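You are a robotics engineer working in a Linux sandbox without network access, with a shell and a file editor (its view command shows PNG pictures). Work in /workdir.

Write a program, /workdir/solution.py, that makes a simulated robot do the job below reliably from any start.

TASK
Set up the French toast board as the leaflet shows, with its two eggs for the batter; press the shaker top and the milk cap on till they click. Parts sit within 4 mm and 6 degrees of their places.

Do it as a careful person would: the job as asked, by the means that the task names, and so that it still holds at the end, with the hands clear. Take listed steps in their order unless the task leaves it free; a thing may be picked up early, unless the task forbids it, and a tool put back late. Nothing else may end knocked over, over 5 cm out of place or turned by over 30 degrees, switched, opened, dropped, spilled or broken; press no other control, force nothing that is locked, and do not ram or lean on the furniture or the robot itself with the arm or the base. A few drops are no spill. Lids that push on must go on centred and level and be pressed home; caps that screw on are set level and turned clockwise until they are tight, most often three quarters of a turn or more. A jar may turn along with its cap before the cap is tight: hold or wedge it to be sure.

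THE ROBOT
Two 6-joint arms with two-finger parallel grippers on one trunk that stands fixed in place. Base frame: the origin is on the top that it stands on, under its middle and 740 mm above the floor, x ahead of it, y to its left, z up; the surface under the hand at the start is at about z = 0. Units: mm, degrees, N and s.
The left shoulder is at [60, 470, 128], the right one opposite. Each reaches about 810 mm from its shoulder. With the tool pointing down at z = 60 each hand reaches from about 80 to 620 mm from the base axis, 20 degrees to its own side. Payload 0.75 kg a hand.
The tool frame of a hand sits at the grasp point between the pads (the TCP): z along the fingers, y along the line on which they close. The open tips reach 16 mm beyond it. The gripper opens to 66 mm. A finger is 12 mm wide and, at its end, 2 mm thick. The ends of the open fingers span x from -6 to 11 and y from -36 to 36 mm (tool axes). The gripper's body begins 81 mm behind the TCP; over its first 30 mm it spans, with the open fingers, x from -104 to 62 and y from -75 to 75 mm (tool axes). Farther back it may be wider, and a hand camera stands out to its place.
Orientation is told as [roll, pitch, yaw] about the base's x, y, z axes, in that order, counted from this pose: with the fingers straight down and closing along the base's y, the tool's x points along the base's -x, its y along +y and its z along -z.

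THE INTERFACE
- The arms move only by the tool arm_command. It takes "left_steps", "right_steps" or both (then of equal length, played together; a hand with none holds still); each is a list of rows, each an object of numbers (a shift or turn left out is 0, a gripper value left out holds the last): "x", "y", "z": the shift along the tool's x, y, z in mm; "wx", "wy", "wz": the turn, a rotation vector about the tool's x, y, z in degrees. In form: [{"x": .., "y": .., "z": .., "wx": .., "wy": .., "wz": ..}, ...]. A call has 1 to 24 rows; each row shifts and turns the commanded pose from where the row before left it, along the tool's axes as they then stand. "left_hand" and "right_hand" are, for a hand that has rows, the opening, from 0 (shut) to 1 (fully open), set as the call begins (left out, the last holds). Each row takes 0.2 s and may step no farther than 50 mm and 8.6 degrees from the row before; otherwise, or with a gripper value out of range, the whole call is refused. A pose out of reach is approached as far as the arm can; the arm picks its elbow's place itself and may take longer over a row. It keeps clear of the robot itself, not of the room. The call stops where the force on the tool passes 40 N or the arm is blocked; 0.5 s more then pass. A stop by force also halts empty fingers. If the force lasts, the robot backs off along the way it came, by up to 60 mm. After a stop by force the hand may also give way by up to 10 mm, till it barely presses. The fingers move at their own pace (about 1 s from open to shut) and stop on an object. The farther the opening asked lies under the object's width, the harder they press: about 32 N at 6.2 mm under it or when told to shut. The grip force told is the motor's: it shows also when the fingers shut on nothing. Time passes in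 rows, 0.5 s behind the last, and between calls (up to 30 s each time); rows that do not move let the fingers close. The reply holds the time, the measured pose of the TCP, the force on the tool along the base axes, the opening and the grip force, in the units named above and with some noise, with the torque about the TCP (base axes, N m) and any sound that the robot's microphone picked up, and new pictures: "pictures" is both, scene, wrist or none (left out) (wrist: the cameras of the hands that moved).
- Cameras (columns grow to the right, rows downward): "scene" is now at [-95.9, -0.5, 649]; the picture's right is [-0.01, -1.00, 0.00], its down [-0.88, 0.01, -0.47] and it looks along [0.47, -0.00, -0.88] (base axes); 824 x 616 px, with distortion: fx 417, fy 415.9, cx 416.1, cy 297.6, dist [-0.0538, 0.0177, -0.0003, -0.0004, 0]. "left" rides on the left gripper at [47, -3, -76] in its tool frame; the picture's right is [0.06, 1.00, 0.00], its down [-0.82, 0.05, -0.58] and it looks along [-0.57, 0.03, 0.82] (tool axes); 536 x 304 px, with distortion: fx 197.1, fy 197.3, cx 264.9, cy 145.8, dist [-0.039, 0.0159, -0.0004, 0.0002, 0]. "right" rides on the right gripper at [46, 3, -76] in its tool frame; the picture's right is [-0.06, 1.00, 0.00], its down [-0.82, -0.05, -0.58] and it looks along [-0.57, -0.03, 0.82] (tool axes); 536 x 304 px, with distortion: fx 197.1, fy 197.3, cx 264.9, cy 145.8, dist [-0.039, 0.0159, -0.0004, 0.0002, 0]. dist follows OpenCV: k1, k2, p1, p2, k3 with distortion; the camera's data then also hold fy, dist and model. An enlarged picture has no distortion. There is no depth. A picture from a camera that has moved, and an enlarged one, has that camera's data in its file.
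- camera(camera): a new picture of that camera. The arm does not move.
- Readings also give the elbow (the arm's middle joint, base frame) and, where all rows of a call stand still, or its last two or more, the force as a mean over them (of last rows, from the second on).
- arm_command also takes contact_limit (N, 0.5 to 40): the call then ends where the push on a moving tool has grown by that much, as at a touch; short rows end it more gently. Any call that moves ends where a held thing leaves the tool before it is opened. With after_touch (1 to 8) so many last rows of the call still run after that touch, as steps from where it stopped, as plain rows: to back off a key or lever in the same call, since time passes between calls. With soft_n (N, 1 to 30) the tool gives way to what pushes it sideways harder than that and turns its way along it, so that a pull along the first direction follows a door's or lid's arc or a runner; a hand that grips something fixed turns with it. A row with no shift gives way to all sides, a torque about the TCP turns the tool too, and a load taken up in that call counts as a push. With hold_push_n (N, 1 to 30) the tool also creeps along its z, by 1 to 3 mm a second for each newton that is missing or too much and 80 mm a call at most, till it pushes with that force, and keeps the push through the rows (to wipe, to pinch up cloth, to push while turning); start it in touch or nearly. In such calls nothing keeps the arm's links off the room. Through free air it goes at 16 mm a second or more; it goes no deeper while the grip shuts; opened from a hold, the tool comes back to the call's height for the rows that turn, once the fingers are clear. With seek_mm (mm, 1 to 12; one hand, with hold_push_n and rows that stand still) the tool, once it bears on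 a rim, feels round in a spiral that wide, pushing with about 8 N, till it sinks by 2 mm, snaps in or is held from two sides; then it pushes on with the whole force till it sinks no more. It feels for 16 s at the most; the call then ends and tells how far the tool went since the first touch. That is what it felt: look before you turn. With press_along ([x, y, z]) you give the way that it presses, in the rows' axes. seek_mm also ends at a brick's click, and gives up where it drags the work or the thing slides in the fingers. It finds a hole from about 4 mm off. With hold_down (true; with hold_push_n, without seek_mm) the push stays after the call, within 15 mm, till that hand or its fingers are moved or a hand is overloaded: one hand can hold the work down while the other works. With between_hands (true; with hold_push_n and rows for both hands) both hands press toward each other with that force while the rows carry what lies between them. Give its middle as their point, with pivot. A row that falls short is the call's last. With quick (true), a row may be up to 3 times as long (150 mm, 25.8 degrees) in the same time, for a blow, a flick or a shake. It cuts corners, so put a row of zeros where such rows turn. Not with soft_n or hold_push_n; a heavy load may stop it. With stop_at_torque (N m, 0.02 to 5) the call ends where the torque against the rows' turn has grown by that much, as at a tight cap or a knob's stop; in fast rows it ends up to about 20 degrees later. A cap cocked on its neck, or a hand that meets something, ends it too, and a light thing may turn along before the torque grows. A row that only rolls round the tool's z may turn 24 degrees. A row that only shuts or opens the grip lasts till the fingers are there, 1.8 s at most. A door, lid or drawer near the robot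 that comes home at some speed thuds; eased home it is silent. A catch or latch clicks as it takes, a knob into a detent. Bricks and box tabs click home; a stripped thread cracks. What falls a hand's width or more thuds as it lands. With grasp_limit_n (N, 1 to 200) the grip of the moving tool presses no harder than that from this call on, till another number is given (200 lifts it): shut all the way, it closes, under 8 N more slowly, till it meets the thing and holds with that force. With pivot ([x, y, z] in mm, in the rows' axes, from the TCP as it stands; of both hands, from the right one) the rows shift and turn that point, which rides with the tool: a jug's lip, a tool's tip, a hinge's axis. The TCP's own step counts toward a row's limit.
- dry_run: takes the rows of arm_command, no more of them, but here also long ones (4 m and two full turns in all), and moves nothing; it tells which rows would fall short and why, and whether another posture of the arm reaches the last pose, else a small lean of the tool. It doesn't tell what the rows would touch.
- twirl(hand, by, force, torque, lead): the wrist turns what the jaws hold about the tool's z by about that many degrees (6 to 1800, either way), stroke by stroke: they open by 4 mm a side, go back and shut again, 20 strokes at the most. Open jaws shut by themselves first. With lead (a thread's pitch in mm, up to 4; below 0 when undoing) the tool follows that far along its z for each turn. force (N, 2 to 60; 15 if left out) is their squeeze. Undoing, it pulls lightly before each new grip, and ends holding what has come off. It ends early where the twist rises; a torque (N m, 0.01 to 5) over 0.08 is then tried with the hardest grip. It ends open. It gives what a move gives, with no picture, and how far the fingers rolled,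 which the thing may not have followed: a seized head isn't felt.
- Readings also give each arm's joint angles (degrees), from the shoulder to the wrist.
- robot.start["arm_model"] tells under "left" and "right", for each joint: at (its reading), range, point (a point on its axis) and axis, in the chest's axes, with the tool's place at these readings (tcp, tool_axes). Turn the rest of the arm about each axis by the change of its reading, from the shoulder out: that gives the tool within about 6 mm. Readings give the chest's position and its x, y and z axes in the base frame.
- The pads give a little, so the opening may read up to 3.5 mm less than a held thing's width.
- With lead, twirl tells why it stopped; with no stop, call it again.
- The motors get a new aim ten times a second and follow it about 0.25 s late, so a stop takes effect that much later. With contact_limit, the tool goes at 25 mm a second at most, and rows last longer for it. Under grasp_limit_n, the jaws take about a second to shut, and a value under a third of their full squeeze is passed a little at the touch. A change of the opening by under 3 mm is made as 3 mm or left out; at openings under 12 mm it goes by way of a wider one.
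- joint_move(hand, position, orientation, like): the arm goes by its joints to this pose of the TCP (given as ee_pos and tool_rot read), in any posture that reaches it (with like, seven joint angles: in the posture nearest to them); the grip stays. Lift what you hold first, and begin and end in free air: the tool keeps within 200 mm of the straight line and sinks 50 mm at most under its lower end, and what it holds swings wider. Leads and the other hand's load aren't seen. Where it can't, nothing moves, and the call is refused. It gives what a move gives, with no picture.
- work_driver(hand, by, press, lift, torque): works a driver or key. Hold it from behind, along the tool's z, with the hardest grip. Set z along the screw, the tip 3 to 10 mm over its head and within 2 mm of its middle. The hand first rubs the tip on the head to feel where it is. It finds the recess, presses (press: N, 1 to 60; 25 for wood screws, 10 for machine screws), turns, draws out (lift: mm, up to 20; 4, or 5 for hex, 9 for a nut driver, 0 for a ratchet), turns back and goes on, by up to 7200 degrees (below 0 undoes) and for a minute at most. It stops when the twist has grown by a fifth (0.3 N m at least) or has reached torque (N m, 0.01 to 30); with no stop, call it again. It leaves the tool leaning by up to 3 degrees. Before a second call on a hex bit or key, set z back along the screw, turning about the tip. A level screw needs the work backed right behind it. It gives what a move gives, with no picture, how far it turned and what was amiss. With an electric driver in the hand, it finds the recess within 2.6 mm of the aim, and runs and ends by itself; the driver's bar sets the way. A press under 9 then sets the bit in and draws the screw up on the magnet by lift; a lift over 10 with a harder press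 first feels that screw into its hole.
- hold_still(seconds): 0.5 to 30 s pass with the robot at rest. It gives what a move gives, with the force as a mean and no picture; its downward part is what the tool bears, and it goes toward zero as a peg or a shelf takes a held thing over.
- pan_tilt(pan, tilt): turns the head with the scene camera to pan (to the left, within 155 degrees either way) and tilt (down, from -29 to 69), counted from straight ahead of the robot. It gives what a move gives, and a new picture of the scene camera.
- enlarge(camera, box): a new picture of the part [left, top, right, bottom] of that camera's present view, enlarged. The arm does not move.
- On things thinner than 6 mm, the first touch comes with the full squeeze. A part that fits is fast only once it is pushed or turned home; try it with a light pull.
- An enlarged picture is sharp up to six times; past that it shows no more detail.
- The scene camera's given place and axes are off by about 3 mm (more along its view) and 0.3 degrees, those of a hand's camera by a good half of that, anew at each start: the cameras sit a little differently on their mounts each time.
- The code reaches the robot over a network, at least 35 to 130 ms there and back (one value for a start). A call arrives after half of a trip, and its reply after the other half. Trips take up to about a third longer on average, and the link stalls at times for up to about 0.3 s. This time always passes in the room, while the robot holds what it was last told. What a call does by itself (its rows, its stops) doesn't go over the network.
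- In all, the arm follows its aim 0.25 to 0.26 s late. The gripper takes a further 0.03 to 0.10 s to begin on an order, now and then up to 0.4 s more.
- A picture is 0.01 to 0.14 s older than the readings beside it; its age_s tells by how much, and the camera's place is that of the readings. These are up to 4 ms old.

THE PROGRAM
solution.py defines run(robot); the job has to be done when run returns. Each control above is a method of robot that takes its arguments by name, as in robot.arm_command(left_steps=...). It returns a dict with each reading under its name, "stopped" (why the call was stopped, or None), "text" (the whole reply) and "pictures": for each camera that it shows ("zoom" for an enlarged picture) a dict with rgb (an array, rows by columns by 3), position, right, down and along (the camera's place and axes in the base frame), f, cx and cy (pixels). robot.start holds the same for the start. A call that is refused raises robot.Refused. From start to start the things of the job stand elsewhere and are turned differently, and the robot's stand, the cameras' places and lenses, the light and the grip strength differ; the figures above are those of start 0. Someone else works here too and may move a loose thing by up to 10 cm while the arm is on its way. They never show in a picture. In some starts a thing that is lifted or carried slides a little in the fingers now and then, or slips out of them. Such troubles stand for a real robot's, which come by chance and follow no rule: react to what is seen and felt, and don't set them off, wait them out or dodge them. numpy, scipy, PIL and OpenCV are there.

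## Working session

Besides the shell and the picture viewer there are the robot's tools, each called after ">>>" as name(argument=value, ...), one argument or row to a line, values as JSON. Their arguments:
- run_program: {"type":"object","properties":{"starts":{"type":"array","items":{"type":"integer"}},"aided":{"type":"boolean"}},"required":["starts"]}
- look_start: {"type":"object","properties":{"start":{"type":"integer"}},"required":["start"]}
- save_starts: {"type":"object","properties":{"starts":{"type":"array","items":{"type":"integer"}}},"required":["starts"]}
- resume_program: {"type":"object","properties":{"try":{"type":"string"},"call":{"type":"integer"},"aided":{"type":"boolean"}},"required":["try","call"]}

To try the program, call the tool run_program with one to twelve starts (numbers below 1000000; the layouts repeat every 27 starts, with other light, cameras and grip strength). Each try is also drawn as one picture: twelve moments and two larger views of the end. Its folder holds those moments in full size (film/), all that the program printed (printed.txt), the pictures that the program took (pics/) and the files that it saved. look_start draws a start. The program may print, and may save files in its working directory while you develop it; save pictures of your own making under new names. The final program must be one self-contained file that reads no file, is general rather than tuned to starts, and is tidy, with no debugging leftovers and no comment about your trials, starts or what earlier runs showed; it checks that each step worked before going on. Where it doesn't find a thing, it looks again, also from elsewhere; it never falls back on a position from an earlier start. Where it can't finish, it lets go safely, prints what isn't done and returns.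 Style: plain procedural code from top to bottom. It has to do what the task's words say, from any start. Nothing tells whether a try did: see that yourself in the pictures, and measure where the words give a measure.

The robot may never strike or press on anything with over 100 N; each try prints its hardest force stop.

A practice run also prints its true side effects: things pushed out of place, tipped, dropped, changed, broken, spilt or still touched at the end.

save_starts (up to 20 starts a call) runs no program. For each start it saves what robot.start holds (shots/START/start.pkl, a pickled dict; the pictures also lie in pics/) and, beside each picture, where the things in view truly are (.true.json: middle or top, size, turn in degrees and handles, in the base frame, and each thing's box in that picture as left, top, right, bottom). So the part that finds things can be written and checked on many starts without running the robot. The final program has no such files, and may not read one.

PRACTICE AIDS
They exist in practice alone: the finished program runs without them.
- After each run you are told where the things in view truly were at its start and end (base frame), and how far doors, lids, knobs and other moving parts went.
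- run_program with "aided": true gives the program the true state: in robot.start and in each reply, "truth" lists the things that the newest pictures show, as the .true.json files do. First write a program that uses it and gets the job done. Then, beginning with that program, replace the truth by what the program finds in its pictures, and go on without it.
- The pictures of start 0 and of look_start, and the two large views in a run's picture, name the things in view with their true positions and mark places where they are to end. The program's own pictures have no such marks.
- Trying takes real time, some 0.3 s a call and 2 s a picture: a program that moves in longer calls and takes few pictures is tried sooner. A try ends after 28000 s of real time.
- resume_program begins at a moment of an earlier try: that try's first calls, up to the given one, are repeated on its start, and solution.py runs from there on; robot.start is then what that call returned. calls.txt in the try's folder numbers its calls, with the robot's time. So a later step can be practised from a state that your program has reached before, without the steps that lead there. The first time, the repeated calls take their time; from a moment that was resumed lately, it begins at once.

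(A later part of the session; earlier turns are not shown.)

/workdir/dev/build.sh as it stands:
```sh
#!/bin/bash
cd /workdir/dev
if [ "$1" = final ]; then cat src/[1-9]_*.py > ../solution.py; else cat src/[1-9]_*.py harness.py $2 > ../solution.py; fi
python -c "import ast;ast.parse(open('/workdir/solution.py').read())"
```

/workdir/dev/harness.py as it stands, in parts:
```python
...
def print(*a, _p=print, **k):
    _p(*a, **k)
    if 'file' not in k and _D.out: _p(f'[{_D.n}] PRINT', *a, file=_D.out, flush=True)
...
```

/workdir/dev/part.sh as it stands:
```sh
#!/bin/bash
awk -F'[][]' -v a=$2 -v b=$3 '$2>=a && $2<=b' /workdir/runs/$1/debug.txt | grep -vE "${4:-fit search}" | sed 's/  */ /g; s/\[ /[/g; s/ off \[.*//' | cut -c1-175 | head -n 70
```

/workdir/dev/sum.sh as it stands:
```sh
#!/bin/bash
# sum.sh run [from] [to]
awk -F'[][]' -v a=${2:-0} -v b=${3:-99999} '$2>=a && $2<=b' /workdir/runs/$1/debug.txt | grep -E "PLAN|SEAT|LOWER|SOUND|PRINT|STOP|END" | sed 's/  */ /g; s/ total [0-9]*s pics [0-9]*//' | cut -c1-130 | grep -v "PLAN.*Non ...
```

```bash
cd /workdir/dev; ./part.sh 025_start52 650 790 "cal |search" | cut -c1-165 | grep -vE "go 2 " | head -48
```

```text
[650] SURVEY boa 0.84 tra 0.88 tra 0.86 tub 0.94 tub 0.96 egg 0.89 egg 0.80 mil 0.78 cap 0.82 sha 0.73 top 0.83 van 0.00 for 0.80 tra 0.88 tra 0.86
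[655] fit look_closer vanilla 2 share 0.79/0.82 n 370 d [1. -0.8 -1.4 -0.1 -0.1 -0.2] [408. -401.8 21.8] yaw 179.3 tilt 90.8 | e-t [-2.2 -3.3 0.2] yaw 0.0 tilt 90 z 
[655] fit look_closer vanilla 2 share 0.82/0.82 n 369 d [0.2 -0.2 -0.3 -0. 0. -0.1] [408.1 -402. 21.6] yaw 179.2 tilt 90.8 | e-t [-2. -3.5 -0. ] yaw 0.0 tilt 90 z -1
[657] PLAN vanilla right gap 56.172823636182216 tilt 60 q [42. 39. 93. -45. 93. 147.] -> [88. 43. 60. -33. 60. -111.] 1.2s total 1013s pics 185
[658] fingers (np.float64(56.172823636182216),) gap 56.0 force 0.0
[663] fit spot vanilla 2 share 0.73/0.76 n 243 d [-0.7 0.4 0.9 0. -0. 0.1] [407.6 -401.6 22.5] yaw 179.3 tilt 90.8 | e-t [-2.7 -3.1 0.8] yaw 0.0 tilt 90 z -1.0
[664] go 3 miss [0.4 -0. 1. -0.2 -0.6 -0.2] z 73.3 F [0.6 0.4 0.6]
[667] fit spot vanilla 1 share 0.88/0.96 n 103 d [-0.8 -0.9 -1.1 0.3 0. 0.2] [407.1 -402.5 21. ] yaw 179.4 tilt 90.5 | e-t [-3.3 -4. -0.4] yaw 0.0 tilt 90 z -1.0
[668] go 11 miss [0.1 0.8 0. 0. 0.2 0.1] z 29.2 F [0.5 0.2 1.2]
[670] fit spot vanilla 1 share 0.81/0.81 n 99 d [-0.2 1. 0.2 0.1 -0. -0.1] [406.7 -401.5 21. ] yaw 179.3 tilt 90.4 | e-t [-3.6 -3. -0.3] yaw 0.0 tilt 90 z -1.0
[674] fingers (0, 200) gap 32.8 force 26.0
[675] go 3 part-goal [219.5 -518.7 22.4 -80.3 48. 46.6] F [-0.4 0.2 -2.4] gap 32.8
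[677] STOPPED stopped in row 6 (right hand): the held thing left the tool; the commanded pose is now the measured one
[677] PRINT Setback: the right hand has lost its hold
[678] fingers (np.float64(56.172823636182216),) gap 56.0 force 0.1
[679] go 6 miss [0.1 -0.5 -2.1 -0.3 0.1 -0.2] z 87.3 F [-2.8 -4. -0.1]
[680] go 4 miss [-0.1 -0.2 0. -0.1 0.1 0. ] z 109.5 F [0. -0.5 -1.4]
[688] SURVEY boa 0.84 tra 0.88 tra 0.86 tub 0.94 tub 0.96 egg 0.89 egg 0.80 mil 0.78 cap 0.83 sha 0.72 top 0.83 van 0.00 for 0.80 tra 0.88 tra 0.86
[693] fit look_closer vanilla 2 share 0.65/0.67 n 375 d [0.8 -0.7 -1.4 -0.2 -0. -0.1] [337.1 -359.7 23.3] yaw -154.4 tilt 90.6 | e-t [-3.2 -2.6 1.8] yaw 26.0 tilt 90
[693] fit look_closer vanilla 2 share 0.68/0.68 n 373 d [-0.6 0.5 1. 0.1 0. 0.1] [336.6 -359.2 24.1] yaw -154.3 tilt 90.5 | e-t [-3.8 -2.1 2.7] yaw 26.0 tilt 90 z 0.
[695] PLAN vanilla right gap 56.15968722298368 tilt 60 q [63. 26. 117. -49. 81. 152.] -> [87. 40. 65. -31. 54. -119.] 1.4s total 1060s pics 196
[696] fingers (np.float64(56.15968722298368),) gap 56.0 force 0.0
[701] fit spot vanilla 2 share 0.80/0.91 n 89 d [0.9 1.5 -2.1 0.1 0. 0.3] [337.8 -357.6 21.9] yaw -154.1 tilt 90.4 | e-t [-2.8 -0.6 0.6] yaw 26.0 tilt 90 z 0.0
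[705] fit spot vanilla 1 share 0.80/0.84 n 110 d [0.8 -1.4 0. 0.3 0.1 0.1] [338.7 -358.9 21.5] yaw -153.9 tilt 90.1 | e-t [-1.9 -1.9 0.5] yaw 26.0 tilt 90 z 0.0
[706] go 11 miss [0.8 1.1 0.3 0.2 -0.2 0. ] z 30.3 F [0.4 1.1 1.3]
[708] fit spot vanilla 1 share 0.95/0.95 n 99 d [0.4 -0.6 -0.7 0.3 0.1 -0.4] [338.6 -359.7 20.4] yaw -154.2 tilt 89.8 | e-t [-1.7 -2.6 -0.5] yaw 26.0 tilt 90 z 0.0
[710] fingers (0, 200) gap 32.5 force 26.0
[711] go 4 part-goal [146.3 -476.5 25.3 -93.3 23.5 60.3] F [0. -0.7 -3.6] gap 32.5
[716] go 77 part-goal [-0.6 -2. 56.3 -0.1 0.3 -0.1] F [-0.5 -6.1 -1.3] gap 32.5
[719] fit check_hold vanilla 2 share 0.84/0.84 n 92 d [-0.4 -1.5 1.2 2.6 -1.8 0.2] [189.2 116.3 73.4] yaw 142.3 tilt 2.8 | e-t [0.2 0.3 -0.2] yaw -38.0 tilt 1 z 73.0
[720] go 5 part-goal [0.4 1.3 28. 0.3 -0. 0.2] F [-0.3 -5.6 -1.8] gap 32.5
[724] fit check_hold vanilla 2 share 0.88/0.88 n 93 d [0.1 -0.2 -0.3 0.1 -0.6 0.1] [191.2 117.9 41.3] yaw 142.4 tilt 0.6 | e-t [0.7 0.8 -0.2] yaw -38.0 tilt 4 z 41.0
[732] go 1 part-goal [0.3 -0.4 14.2 0. 0.2 -0. ] F [-0.3 7.3 -0.1] gap 32.5
[732] LOWER 14.1
[733] go 3 part-goal [0.5 -1.4 24.3 -0.3 -0. -0.5] F [-0.1 0. -3.8] gap 32.5
[736] fit check_hold vanilla 2 share 0.78/0.78 n 96 d [-0.5 -0.4 -0.6 0.3 0.9 -0.1] [187.9 115.9 40.2] yaw 141.6 tilt 0.9 | e-t [-0.4 0.8 -0.3] yaw -43.0 tilt 3 z 39
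[746] go 1 part-goal [-0.4 1.3 13.1 0.4 0. 0.4] F [-0.6 -2.2 1.2] gap 32.5
[746] LOWER 13.0
[747] go 3 part-goal [0.1 0.1 24.5 -0.1 0.1 0.1] F [-0.9 -0.4 -2.9] gap 32.5
[750] fit check_hold vanilla 2 share 0.91/0.91 n 96 d [1.3 1.4 -0.8 0.8 -1.4 -0.1] [193. 119.7 40.5] yaw 142.1 tilt 1.4 | e-t [1. 2.1 -1. ] yaw -42.0 tilt 5 z 40.0
```

```bash
cd /workdir/dev; echo "['tub','cap','top','fork']" > drop.txt; ./build.sh dev x_drop.py
```

```text
(no output)
```

>>> run_program(
  starts=[54,55,57,59,61,63,67,70],
  aided=true,
)

```text
start 54: the program ran to its end; ended at 1724 s after 1464 calls; force stops 0; side effects: none; picture: runs/027_start54/film.png
truly, at the start (base frame, mm): station board middle [298.0, 48.0, 36.0], turned -172.0 degrees; dipping tub middle [453.0, 385.0, 42.0], turned -74.0 degrees; dipping tub middle [478.0, -365.0, 42.0], turned -84.0 degrees; white egg middle [332.0, 398.0, 32.0], turned -74.0 degrees; white egg middle [357.0, 312.0, 32.0], turned -74.0 degrees; small milk bottle middle [353.0, -310.0, 59.0], turned -84.0 degrees; square cinnamon shaker middle [361.0, -383.0, 44.0], turned -84.0 degrees; vanilla bottle middle [368.0, -451.0, 49.0], turned -84.0 degrees; beating fork middle [268.0, 334.0, 18.0], turned -164.0 degrees; milk bottle cap middle [284.0, -321.0, 10.0], turned 138.0 degrees; shaker top middle [108.0, -337.0, 8.0], turned -129.0 degrees; french toast board leaflet middle [630.0, -10.0, 133.0], turned -90.0 degrees; milk and spice tray middle [390.0, -374.0, 6.0], turned -84.0 degrees; egg tray middle [369.0, 362.0, 8.0], turned -74.0 degrees
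truly, at the end (base frame, mm): station board middle [298.0, 48.0, 36.0], turned -172.0 degrees; dipping tub middle [399.0, 17.0, 54.0], turned -172.0 degrees; dipping tub middle [211.0, -10.0, 54.0], turned 11.0 degrees; white egg middle [453.0, 139.0, 44.0], turned -82.0 degrees; white egg middle [387.0, 130.0, 44.0], turned -81.0 degrees; small milk bottle middle [310.0, 119.0, 71.0], turned 7.0 degrees; square cinnamon shaker middle [235.0, 109.0, 56.0], turned 8.0 degrees; vanilla bottle middle [172.0, 98.0, 61.0], turned 6.0 degrees; beating fork middle [234.0, 305.0, 14.0], turned -12.0 degrees; milk bottle cap middle [310.0, 119.0, 123.0], turned 117.0 degrees; shaker top middle [235.0, 109.0, 91.0], turned -26.0 degrees; yellow napkin middle [136.0, 749.0, 24.0], its own corners [[103.0, 779.0, 1.0], [124.0, 631.0, 5.0], [165.0, 775.0, 59.0], [144.0, 873.0, -11.0]], 22% lying open; milk and spice tray middle [390.0, -374.0, 6.0], turned -84.0 degrees; egg tray middle [369.0, 362.0, 8.0], turned -74.0 degrees
Setback: the cap is not where it was
Setback: dropped on purpose
Setback: dropped on purpose
Setback: dropped on purpose
Not done: fork

start 55: the program ran to its end; ended at 896 s after 796 calls; force stops 0; side effects: none; picture: runs/027_start55/film.png
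truly, at the start (base frame, mm): station board middle [372.0, -11.0, 36.0], turned -97.0 degrees; dipping tub middle [466.0, 367.0, 42.0], turned -79.0 degrees; dipping tub middle [453.0, -345.0, 42.0], turned -90.0 degrees; white egg middle [347.0, 390.0, 32.0], turned -79.0 degrees; white egg middle [364.0, 302.0, 32.0], turned -79.0 degrees; small milk bottle middle [335.0, -277.0, 59.0], turned -90.0 degrees; square cinnamon shaker middle [335.0, -351.0, 44.0], turned -90.0 degrees; vanilla bottle middle [335.0, -419.0, 49.0], turned -90.0 degrees; beating fork middle [278.0, 331.0, 18.0], turned -169.0 degrees; milk bottle cap middle [270.0, -403.0, 10.0], turned -21.0 degrees; shaker top middle [114.0, -316.0, 8.0], turned 41.0 degrees; milk and spice tray middle [365.0, -345.0, 6.0], turned -90.0 degrees; french toast board leaflet middle [630.0, -10.0, 133.0], turned -90.0 degrees; egg tray middle [380.0, 351.0, 8.0], turned -79.0 degrees
truly, at the end (base frame, mm): station board middle [372.0, -11.0, 36.0], turned -97.0 degrees; dipping tub middle [430.0, 78.0, 54.0], turned -97.0 degrees; dipping tub middle [406.0, -110.0, 54.0], turned -97.0 degrees; white egg middle [319.0, 96.0, 44.0], turned -117.0 degrees; white egg middle [326.0, 162.0, 44.0], turned -101.0 degrees; small milk bottle middle [308.0, 20.0, 71.0], turned -98.0 degrees; square cinnamon shaker middle [298.0, -56.0, 56.0], turned -97.0 degrees; vanilla bottle middle [291.0, -119.0, 61.0], turned -97.0 degrees; beating fork middle [284.0, -174.0, 118.0], turned -97.0 degrees; milk bottle cap middle [308.0, 20.0, 123.0], turned 38.0 degrees; shaker top middle [298.0, -56.0, 91.0], turned -9.0 degrees; yellow napkin middle [136.0, 749.0, 24.0], its own corners [[103.0, 779.0, 1.0], [124.0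, 631.0, 5.0], [165.0, 775.0, 59.0], [144.0, 873.0, -11.0]], 22% lying open; milk and spice tray middle [365.0, -345.0, 6.0], turned -90.0 degrees; egg tray middle [380.0, 351.0, 8.0], turned -79.0 degrees
Setback: dropped on purpose
Setback: dropped on purpose
Setback: the fork is not where it was
Setback: dropped on purpose
The board is set up.

start 57: the program ran to its end; ended at 904 s after 784 calls; force stops 0; side effects: none; picture: runs/027_start57/film.png
truly, at the start (base frame, mm): station board middle [321.0, -10.0, 36.0], turned -91.0 degrees; dipping tub middle [474.0, 369.0, 42.0], turned -90.0 degrees; dipping tub middle [515.0, -424.0, 42.0], turned -111.0 degrees; white egg middle [361.0, 415.0, 32.0], turned -90.0 degrees; white egg middle [361.0, 325.0, 32.0], turned -90.0 degrees; small milk bottle middle [428.0, -319.0, 59.0], turned -111.0 degrees; square cinnamon shaker middle [402.0, -389.0, 44.0], turned -111.0 degrees; vanilla bottle middle [379.0, -452.0, 49.0], turned -111.0 degrees; beating fork middle [282.0, 370.0, 18.0], turned 180.0 degrees; milk bottle cap middle [173.0, -302.0, 6.0], turned 72.0 degrees; shaker top middle [90.0, -289.0, 8.0], turned 42.0 degrees; milk and spice tray middle [433.0, -394.0, 6.0], turned -111.0 degrees; french toast board leaflet middle [630.0, 5.0, 133.0], turned -92.0 degrees; egg tray middle [386.0, 370.0, 8.0], turned -90.0 degrees
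truly, at the end (base frame, mm): station board middle [321.0, -10.0, 36.0], turned -91.0 degrees; dipping tub middle [369.0, 85.0, 54.0], turned -88.0 degrees; dipping tub middle [364.0, -106.0, 54.0], turned -90.0 degrees; white egg middle [255.0, 90.0, 44.0], turned -151.0 degrees; white egg middle [257.0, 155.0, 44.0], turned -121.0 degrees; small milk bottle middle [253.0, 13.0, 71.0], turned -93.0 degrees; square cinnamon shaker middle [252.0, -62.0, 56.0], turned -92.0 degrees; vanilla bottle middle [251.0, -126.0, 61.0], turned -90.0 degrees; beating fork middle [249.0, -181.0, 118.0], turned -91.0 degrees; milk bottle cap middle [253.0, 13.0, 123.0], turned 104.0 degrees; shaker top middle [252.0, -62.0, 91.0], turned 2.0 degrees; yellow napkin middle [136.0, 749.0, 24.0], its own corners [[103.0, 779.0, 1.0], [124.0, 631.0, 5.0], [165.0, 775.0, 59.0], [144.0, 873.0, -11.0]], 22% lying open; milk and spice tray middle [433.0, -393.0, 6.0], turned -111.0 degrees; egg tray middle [386.0, 370.0, 8.0], turned -90.0 degrees
Setback: dropped on purpose
Setback: dropped on purpose
Setback: dropped on purpose
The board is set up.

start 59: the program ran to its end; ended at 1232 s after 1064 calls; force stops 0; side effects: none; picture: runs/027_start59/film.png
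truly, at the start (base frame, mm): station board middle [270.0, 11.0, 36.0], turned 178.0 degrees; dipping tub middle [463.0, 347.0, 42.0], turned -106.0 degrees; dipping tub middle [490.0, -382.0, 42.0], turned -92.0 degrees; white egg middle [367.0, 421.0, 32.0], turned -106.0 degrees; white egg middle [342.0, 335.0, 32.0], turned -106.0 degrees; small milk bottle middle [375.0, -310.0, 59.0], turned -92.0 degrees; square cinnamon shaker middle [372.0, -384.0, 44.0], turned -92.0 degrees; vanilla bottle middle [369.0, -451.0, 49.0], turned -92.0 degrees; beating fork middle [279.0, 400.0, 18.0], turned 164.0 degrees; milk bottle cap middle [171.0, -360.0, 6.0], turned -26.0 degrees; shaker top middle [73.0, -334.0, 8.0], turned -40.0 degrees; milk and spice tray middle [402.0, -379.0, 6.0], turned -92.0 degrees; french toast board leaflet middle [631.0, -16.0, 133.0], turned -91.0 degrees; egg tray middle [378.0, 371.0, 8.0], turned -106.0 degrees
truly, at the end (base frame, mm): station board middle [270.0, 11.0, 36.0], turned 178.0 degrees; dipping tub middle [174.0, -31.0, 54.0], turned 177.0 degrees; dipping tub middle [365.0, -37.0, 54.0], turned -2.0 degrees; white egg middle [437.0, 72.0, 44.0], turned -138.0 degrees; white egg middle [372.0, 75.0, 44.0], turned -152.0 degrees; small milk bottle middle [295.0, 79.0, 71.0], turned -3.0 degrees; square cinnamon shaker middle [219.0, 81.0, 56.0], turned -1.0 degrees; vanilla bottle middle [369.0, -452.0, 49.0], turned -92.0 degrees; beating fork middle [279.0, 400.0, 18.0], turned 164.0 degrees; milk bottle cap middle [295.0, 79.0, 123.0], turned -81.0 degrees; shaker top middle [218.0, 83.0, 103.0], turned 72.0 degrees; yellow napkin middle [136.0, 749.0, 24.0], its own corners [[103.0, 779.0, 1.0], [124.0,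 631.0, 5.0], [165.0, 775.0, 59.0], [144.0, 873.0, -11.0]], 22% lying open; milk and spice tray middle [402.0, -379.0, 6.0], turned -92.0 degrees; egg tray middle [378.0, 371.0, 8.0], turned -106.0 degrees
Setback: dropped on purpose
Setback: dropped on purpose
Setback: dropped on purpose
Setback: the top is not where it was
Setback: the top doesn't go in
Setback: the top doesn't go in
Setback: the top doesn't go in
Setback: the top doesn't go in
Setback: the top doesn't go in
Not done: top, vanilla, fork

start 61: the program ran to its end; ended at 923 s after 776 calls; force stops 0; side effects: none; picture: runs/027_start61/film.png
truly, at the start (base frame, mm): station board middle [282.0, 6.0, 36.0], turned -4.0 degrees; dipping tub middle [470.0, 355.0, 42.0], turned -87.0 degrees; dipping tub middle [460.0, -376.0, 42.0], turned -92.0 degrees; white egg middle [355.0, 394.0, 32.0], turned -87.0 degrees; white egg middle [360.0, 304.0, 32.0], turned -87.0 degrees; small milk bottle middle [344.0, -305.0, 59.0], turned -92.0 degrees; square cinnamon shaker middle [341.0, -378.0, 44.0], turned -92.0 degrees; vanilla bottle middle [340.0, -446.0, 49.0], turned -92.0 degrees; beating fork middle [279.0, 345.0, 18.0], turned -177.0 degrees; milk bottle cap middle [268.0, -345.0, 10.0], turned 164.0 degrees; shaker top middle [157.0, -293.0, 8.0], turned -158.0 degrees; milk and spice tray middle [372.0, -373.0, 6.0], turned -92.0 degrees; french toast board leaflet middle [628.0, -2.0, 133.0], turned -88.0 degrees; egg tray middle [383.0, 350.0, 8.0], turned -87.0 degrees
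truly, at the end (base frame, mm): station board middle [282.0, 6.0, 36.0], turned -4.0 degrees; dipping tub middle [380.0, 44.0, 54.0], turned 177.0 degrees; dipping tub middle [190.0, 58.0, 54.0], turned -3.0 degrees; white egg middle [113.0, -51.0, 44.0], turned -138.0 degrees; white egg middle [178.0, -55.0, 44.0], turned -153.0 degrees; small milk bottle middle [256.0, -60.0, 71.0], turned -5.0 degrees; square cinnamon shaker middle [332.0, -65.0, 56.0], turned -94.0 degrees; vanilla bottle middle [395.0, -69.0, 61.0], turned -3.0 degrees; beating fork middle [455.0, -74.0, 118.0], turned -100.0 degrees; milk bottle cap middle [256.0, -60.0, 123.0], turned 176.0 degrees; shaker top middle [332.0, -65.0, 91.0], turned 169.0 degrees; yellow napkin middle [136.0, 749.0, 24.0], its own corners [[103.0, 779.0, 1.0], [124.0, 631.0, 5.0], [165.0, 775.0, 59.0], [144.0, 873.0, -11.0]], 22% lying open; milk and spice tray middle [372.0, -373.0, 6.0], turned -92.0 degrees; egg tray middle [385.0, 350.0, 8.0], turned -87.0 degrees
Setback: dropped on purpose
Setback: dropped on purpose
Setback: dropped on purpose
Setback: there is no way to bring the fork to its place
Setback: the fork is not where it was
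Setback: there is no way to bring the fork to its place
The board is set up.

start 63: the program ran to its end; ended at 979 s after 833 calls; force stops 0; side effects: none; picture: runs/027_start63/film.png
truly, at the start (base frame, mm): station board middle [342.0, -10.0, 36.0], turned -94.0 degrees; dipping tub middle [466.0, 332.0, 42.0], turned -95.0 degrees; dipping tub middle [447.0, -345.0, 42.0], turned -90.0 degrees; white egg middle [358.0, 387.0, 32.0], turned -95.0 degrees; white egg middle [350.0, 298.0, 32.0], turned -95.0 degrees; small milk bottle middle [329.0, -276.0, 59.0], turned -90.0 degrees; square cinnamon shaker middle [329.0, -350.0, 44.0], turned -90.0 degrees; vanilla bottle middle [328.0, -418.0, 49.0], turned -90.0 degrees; beating fork middle [275.0, 349.0, 18.0], turned 175.0 degrees; milk bottle cap middle [76.0, -302.0, 6.0], turned 109.0 degrees; shaker top middle [253.0, -262.0, 12.0], turned -129.0 degrees; french toast board leaflet middle [637.0, -6.0, 133.0], turned -89.0 degrees; milk and spice tray middle [359.0, -345.0, 6.0], turned -90.0 degrees; egg tray middle [379.0, 340.0, 8.0], turned -95.0 degrees
truly, at the end (base frame, mm): station board middle [343.0, -10.0, 36.0], turned -94.0 degrees; dipping tub middle [396.0, 82.0, 54.0], turned -92.0 degrees; dipping tub middle [380.0, -107.0, 54.0], turned -94.0 degrees; white egg middle [284.0, 95.0, 44.0], turned -123.0 degrees; white egg middle [288.0, 160.0, 44.0], turned -119.0 degrees; small milk bottle middle [277.0, 16.0, 71.0], turned -95.0 degrees; square cinnamon shaker middle [272.0, -58.0, 56.0], turned -94.0 degrees; vanilla bottle middle [267.0, -122.0, 61.0], turned -95.0 degrees; beating fork middle [262.0, -177.0, 118.0], turned -94.0 degrees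; milk bottle cap middle [277.0, 16.0, 123.0], turned 44.0 degrees; shaker top middle [272.0, -58.0, 91.0], turned -102.0 degrees; yellow napkin middle [136.0, 749.0, 24.0], its own corners [[103.0, 779.0, 1.0], [124.0, 631.0, 5.0], [165.0, 775.0, 59.0], [144.0, 873.0, -11.0]], 22% lying open; milk and spice tray middle [359.0, -345.0, 6.0], turned -90.0 degrees; egg tray middle [379.0, 340.0, 8.0], turned -95.0 degrees
Setback: dropped on purpose
Setback: the left hand has lost its hold
Setback: the right hand has lost its hold
Setback: dropped on purpose
Setback: dropped on purpose
The board is set up.

start 67: the program ran to its end; ended at 1673 s after 1357 calls; force stops 0; side effects: none; picture: runs/027_start67/film.png
truly, at the start (base frame, mm): station board middle [368.0, 95.0, 36.0], turned -91.0 degrees; dipping tub middle [434.0, 456.0, 42.0], turned -91.0 degrees; dipping tub middle [477.0, -272.0, 42.0], turned -84.0 degrees; white egg middle [322.0, 502.0, 32.0], turned -91.0 degrees; white egg middle [321.0, 412.0, 32.0], turned -91.0 degrees; small milk bottle middle [353.0, -216.0, 59.0], turned -84.0 degrees; square cinnamon shaker middle [361.0, -290.0, 44.0], turned -84.0 degrees; vanilla bottle middle [368.0, -357.0, 49.0], turned -84.0 degrees; beating fork middle [242.0, 458.0, 18.0], turned 179.0 degrees; milk bottle cap middle [251.0, -214.0, 10.0], turned -40.0 degrees; shaker top middle [181.0, -324.0, 8.0], turned -21.0 degrees; milk and spice tray middle [390.0, -281.0, 6.0], turned -84.0 degrees; egg tray middle [346.0, 457.0, 8.0], turned -91.0 degrees; french toast board leaflet middle [634.0, 75.0, 133.0], turned -90.0 degrees
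truly, at the end (base frame, mm): station board middle [368.0, 95.0, 36.0], turned -91.0 degrees; dipping tub middle [416.0, 188.0, 54.0], turned -93.0 degrees; dipping tub middle [412.0, 0.0, 54.0], turned -89.0 degrees; white egg middle [302.0, 196.0, 44.0], turned -152.0 degrees; white egg middle [304.0, 261.0, 44.0], turned -121.0 degrees; small milk bottle middle [300.0, 118.0, 71.0], turned -92.0 degrees; square cinnamon shaker middle [300.0, 43.0, 56.0], turned -92.0 degrees; vanilla bottle middle [299.0, -23.0, 61.0], turned -92.0 degrees; beating fork middle [413.0, 215.0, 66.0], turned 92.0 degrees; milk bottle cap middle [300.0, 118.0, 123.0], turned 34.0 degrees; shaker top middle [300.0, 43.0, 91.0], turned -11.0 degrees; egg tray middle [346.0, 457.0, 8.0], turned -91.0 degrees; yellow napkin middle [136.0, 849.0, 24.0], its own corners [[103.0, 879.0, 1.0], [124.0, 731.0, 5.0], [165.0, 875.0, 59.0], [144.0, 973.0, -11.0]], 22% lying open; milk and spice tray middle [390.0, -282.0, 6.0], turned -84.0 degrees
Setback: dropped on purpose
Setback: dropped on purpose
Setback: the vanilla is not where it was
Setback: dropped on purpose
Setback: there is no way to bring the fork to its place
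Not done: fork

start 70: the program ran to its end; ended at 1061 s after 864 calls; force stops 0; side effects: none; picture: runs/027_start70/film.png
truly, at the start (base frame, mm): station board middle [284.0, 84.0, 36.0], turned -15.0 degrees; dipping tub middle [441.0, 453.0, 42.0], turned -99.0 degrees; dipping tub middle [453.0, -245.0, 42.0], turned -90.0 degrees; white egg middle [336.0, 515.0, 32.0], turned -99.0 degrees; white egg middle [322.0, 426.0, 32.0], turned -99.0 degrees; small milk bottle middle [335.0, -177.0, 59.0], turned -90.0 degrees; square cinnamon shaker middle [335.0, -251.0, 44.0], turned -90.0 degrees; vanilla bottle middle [335.0, -319.0, 49.0], turned -90.0 degrees; beating fork middle [251.0, 482.0, 18.0], turned 171.0 degrees; milk bottle cap middle [110.0, -278.0, 6.0], turned -152.0 degrees; shaker top middle [240.0, -171.0, 12.0], turned -165.0 degrees; milk and spice tray middle [365.0, -245.0, 6.0], turned -90.0 degrees; egg tray middle [354.0, 466.0, 8.0], turned -99.0 degrees; french toast board leaflet middle [636.0, 106.0, 133.0], turned -90.0 degrees
truly, at the end (base frame, mm): station board middle [284.0, 84.0, 36.0], turned -15.0 degrees; dipping tub middle [204.0, 153.0, 54.0], turned 165.0 degrees; dipping tub middle [387.0, 103.0, 54.0], turned -14.0 degrees; white egg middle [106.0, 63.0, 44.0], turned 171.0 degrees; white egg middle [170.0, 45.0, 44.0], turned -173.0 degrees; small milk bottle middle [244.0, 25.0, 71.0], turned -15.0 degrees; square cinnamon shaker middle [317.0, 5.0, 56.0], turned -105.0 degrees; vanilla bottle middle [380.0, -12.0, 61.0], turned -16.0 degrees; beating fork middle [432.0, -27.0, 118.0], turned 164.0 degrees; milk bottle cap middle [244.0, 25.0, 123.0], turned -159.0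 degrees; shaker top middle [317.0, 5.0, 91.0], turned -76.0 degrees; egg tray middle [354.0, 466.0, 8.0], turned -99.0 degrees; yellow napkin middle [136.0, 849.0, 24.0], its own corners [[103.0, 879.0, 1.0], [124.0, 731.0, 5.0], [165.0, 875.0, 59.0], [144.0, 973.0, -11.0]], 22% lying open; milk and spice tray middle [365.0, -245.0, 6.0], turned -90.0 degrees
Setback: dropped on purpose
Setback: the tub is not where it was
Setback: the right hand has lost its hold
Setback: dropped on purpose
Setback: dropped on purpose
The board is set up.
```

```bash
cd /workdir/dev; for r in 027_start63 027_start70; do echo $r; grep -E "PRINT|PLAN|SEAT|fingers \(0|STOP" ../runs/$r/debug.txt | grep -v None | grep -B3 -A2 -E "lost" | grep -v "on purpose" | sed 's/  */ /g; s/ q .*//' | cut -c1-80 ; echo; done; ./sum.sh 027_start61 640 | cut -c1-110 | tail -22; ./sum.sh 027_start54 690 | tail -5
```

```text
027_start63
[247] PLAN egg left gap 66 tilt 12
[261] fingers (0, 9) gap 42.0 force 7.9
[262] STOPPED stopped in row 4 (left hand): the held thing left the tool; the co
[262] PRINT Setback: the left hand has lost its hold
[279] PLAN egg left gap 66 tilt 12
[294] fingers (0, 9) gap 41.2 force 6.0
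--
[328] PLAN milk right gap 57 tilt 12
[346] fingers (0, 200) gap 31.9 force 33.4
[347] STOPPED stopped in row 4 (right hand): the held thing left the tool; the c
[347] PRINT Setback: the right hand has lost its hold
[364] PLAN milk right gap 57 tilt 12
[379] fingers (0, 200) gap 33.0 force 33.2

027_start70
[338] PLAN milk right gap 57 tilt 12
[352] fingers (0, 200) gap 33.3 force 23.8
[353] STOPPED stopped in row 4 (right hand): the held thing left the tool; the c
[353] PRINT Setback: the right hand has lost its hold
[370] PLAN milk right gap 57 tilt 12
[386] fingers (0, 200) gap 33.0 force 23.9

[656] PRINT DROP fork 0.3366845747992598 0 [325. 339. 32.]
[657] PRINT Setback: dropped on purpose
[676] PRINT Setback: there is no way to bring the fork to its place
[684] PLAN fork left gap 25.6 tilt 31 q [ 52. 18. 114. -9. 80. -37.] -> [ 41. 58. 41. 59. 67. -88.] 1.5s
[690] PRINT Setback: the fork is not where it was
[702] PRINT Setback: there is no way to bring the fork to its place
[710] PLAN fork left gap 25.6 tilt 31 q [ 52. 18. 114. -9. 80. -37.] -> [ 41. 58. 41. 59. 67. -88.] 1.7s
[760] LOWER -1.4
[776] SEAT fork [ -2.3 1. -2.3 -2.2 4.6 -95.1] False False
[776] PRINT The board is set up.
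[776] END 1426s pics 239
[691] PLAN fork left gap 36.6 tilt 47 q [ 39. 22. 116. -13. 90. 143.] -> [103. 13. 112. -47. 72. -62.] 1.4s
[711] PRINT DROP fork 0.28903738651793365 0 [289. 374. 32.]
[712] PRINT Setback: dropped on purpose
[1464] PRINT Not done: fork
[1464] END 2733s pics 723
```

```bash
cd /workdir/dev; rm -f a.png; python - <<'E'
import cv2,numpy as np,glob
ims=[]
for r,b in (('027_start54',(60,90,400,330)),('027_start61',(250,90,590,330)),('027_start67',(200,70,540,310)),('027_start59',(230,150,570,390))):
    f=sorted(glob.glob(f'/workdir/runs/{r}/film/*'))
    im=cv2.imread([x for x in f if 'end' not in x][-1]) if 0 else cv2.imread(f[11]); 
    ims.append(cv2.resize(im[b[1]:b[3],b[0]:b[2]],(600,424),interpolation=cv2.INTER_CUBIC))
print([x.split('/')[-1] for x in f])
cv2.imwrite('a.png',np.vstack([np.hstack(ims[:2]),np.hstack(ims[2:])]))
E
```

```text
['00_0s.png', '01_38s.png', '02_89s.png', '03_132s.png', '04_210s.png', '05_291s.png', '06_442s.png', '07_606s.png', '08_749s.png', '09_876s.png', '10_1079s.png', '11_1232s.png']
```

View /workdir/dev/a.png

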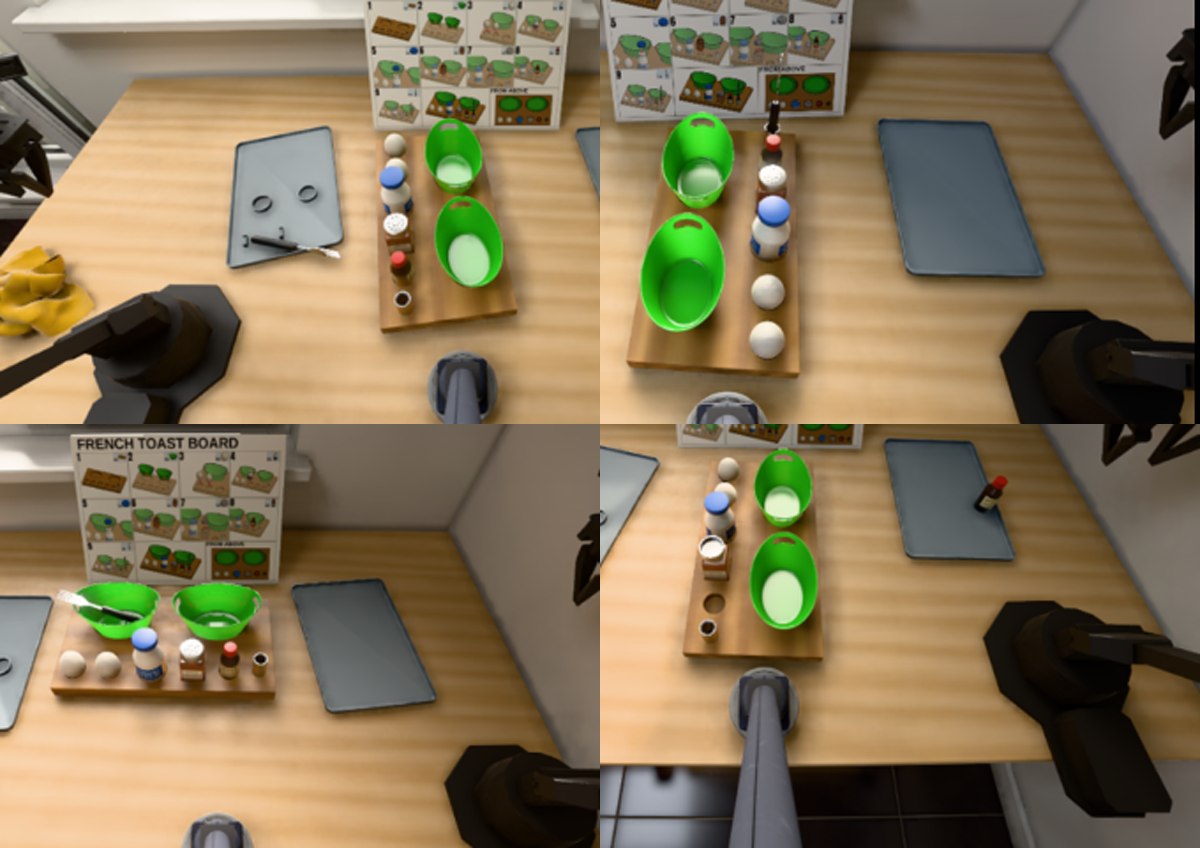

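```bash
cd /workdir; ls; ls dev dev/src; cat dev/build.sh; wc -l dev/src/*.py; ls runs | tail -5
```

```text
dev
pics
runs
shots
solution.py
start0
dev:
__pycache__
a.jpg
a.png
addtray.py
b.png
base.py
build.sh
bundle.pkl
bundle.py
bundle0.pkl
cols.py
diag.py
drop.txt
e.py
ed.py
errmodel.py
fitboard.py
fric.pkl
fric.py
grip0.py
harness.py
jointlog.py
models.py
moved.py
p0.txt
p1.txt
part.sh
parts0.py
parts1.py
plot.py
probe_dry.py
rect.py
replay.py
restore.py
resume.txt
resume_extra.txt
scat.py
sheet.py
sheet0.png
sheet1.png
sheet2.png
show_b.py
src
src_v1
src_v2
sum.sh
t.py
testfall.py
testfind.py
testplan.py
testsurvey.py
vis.py
wrist.pkl
wristfit.py
x_drop.py
x_servo.py

dev/src:
1_geometry.py
2_shapes.py
3_vision.py
4_kinds.py
5_arms.py
6_look.py
7_plan.py
8_act.py
#!/bin/bash
cd /workdir/dev
if [ "$1" = final ]; then cat src/[1-9]_*.py > ../solution.py; else cat src/[1-9]_*.py harness.py $2 > ../solution.py; fi
python -c "import ast;ast.parse(open('/workdir/solution.py').read())"
  100 dev/src/1_geometry.py
   93 dev/src/2_shapes.py
  178 dev/src/3_vision.py
  118 dev/src/4_kinds.py
  162 dev/src/5_arms.py
  269 dev/src/6_look.py
  266 dev/src/7_plan.py
  364 dev/src/8_act.py
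 1550 total
027_start59
027_start61
027_start63
027_start67
027_start70
```

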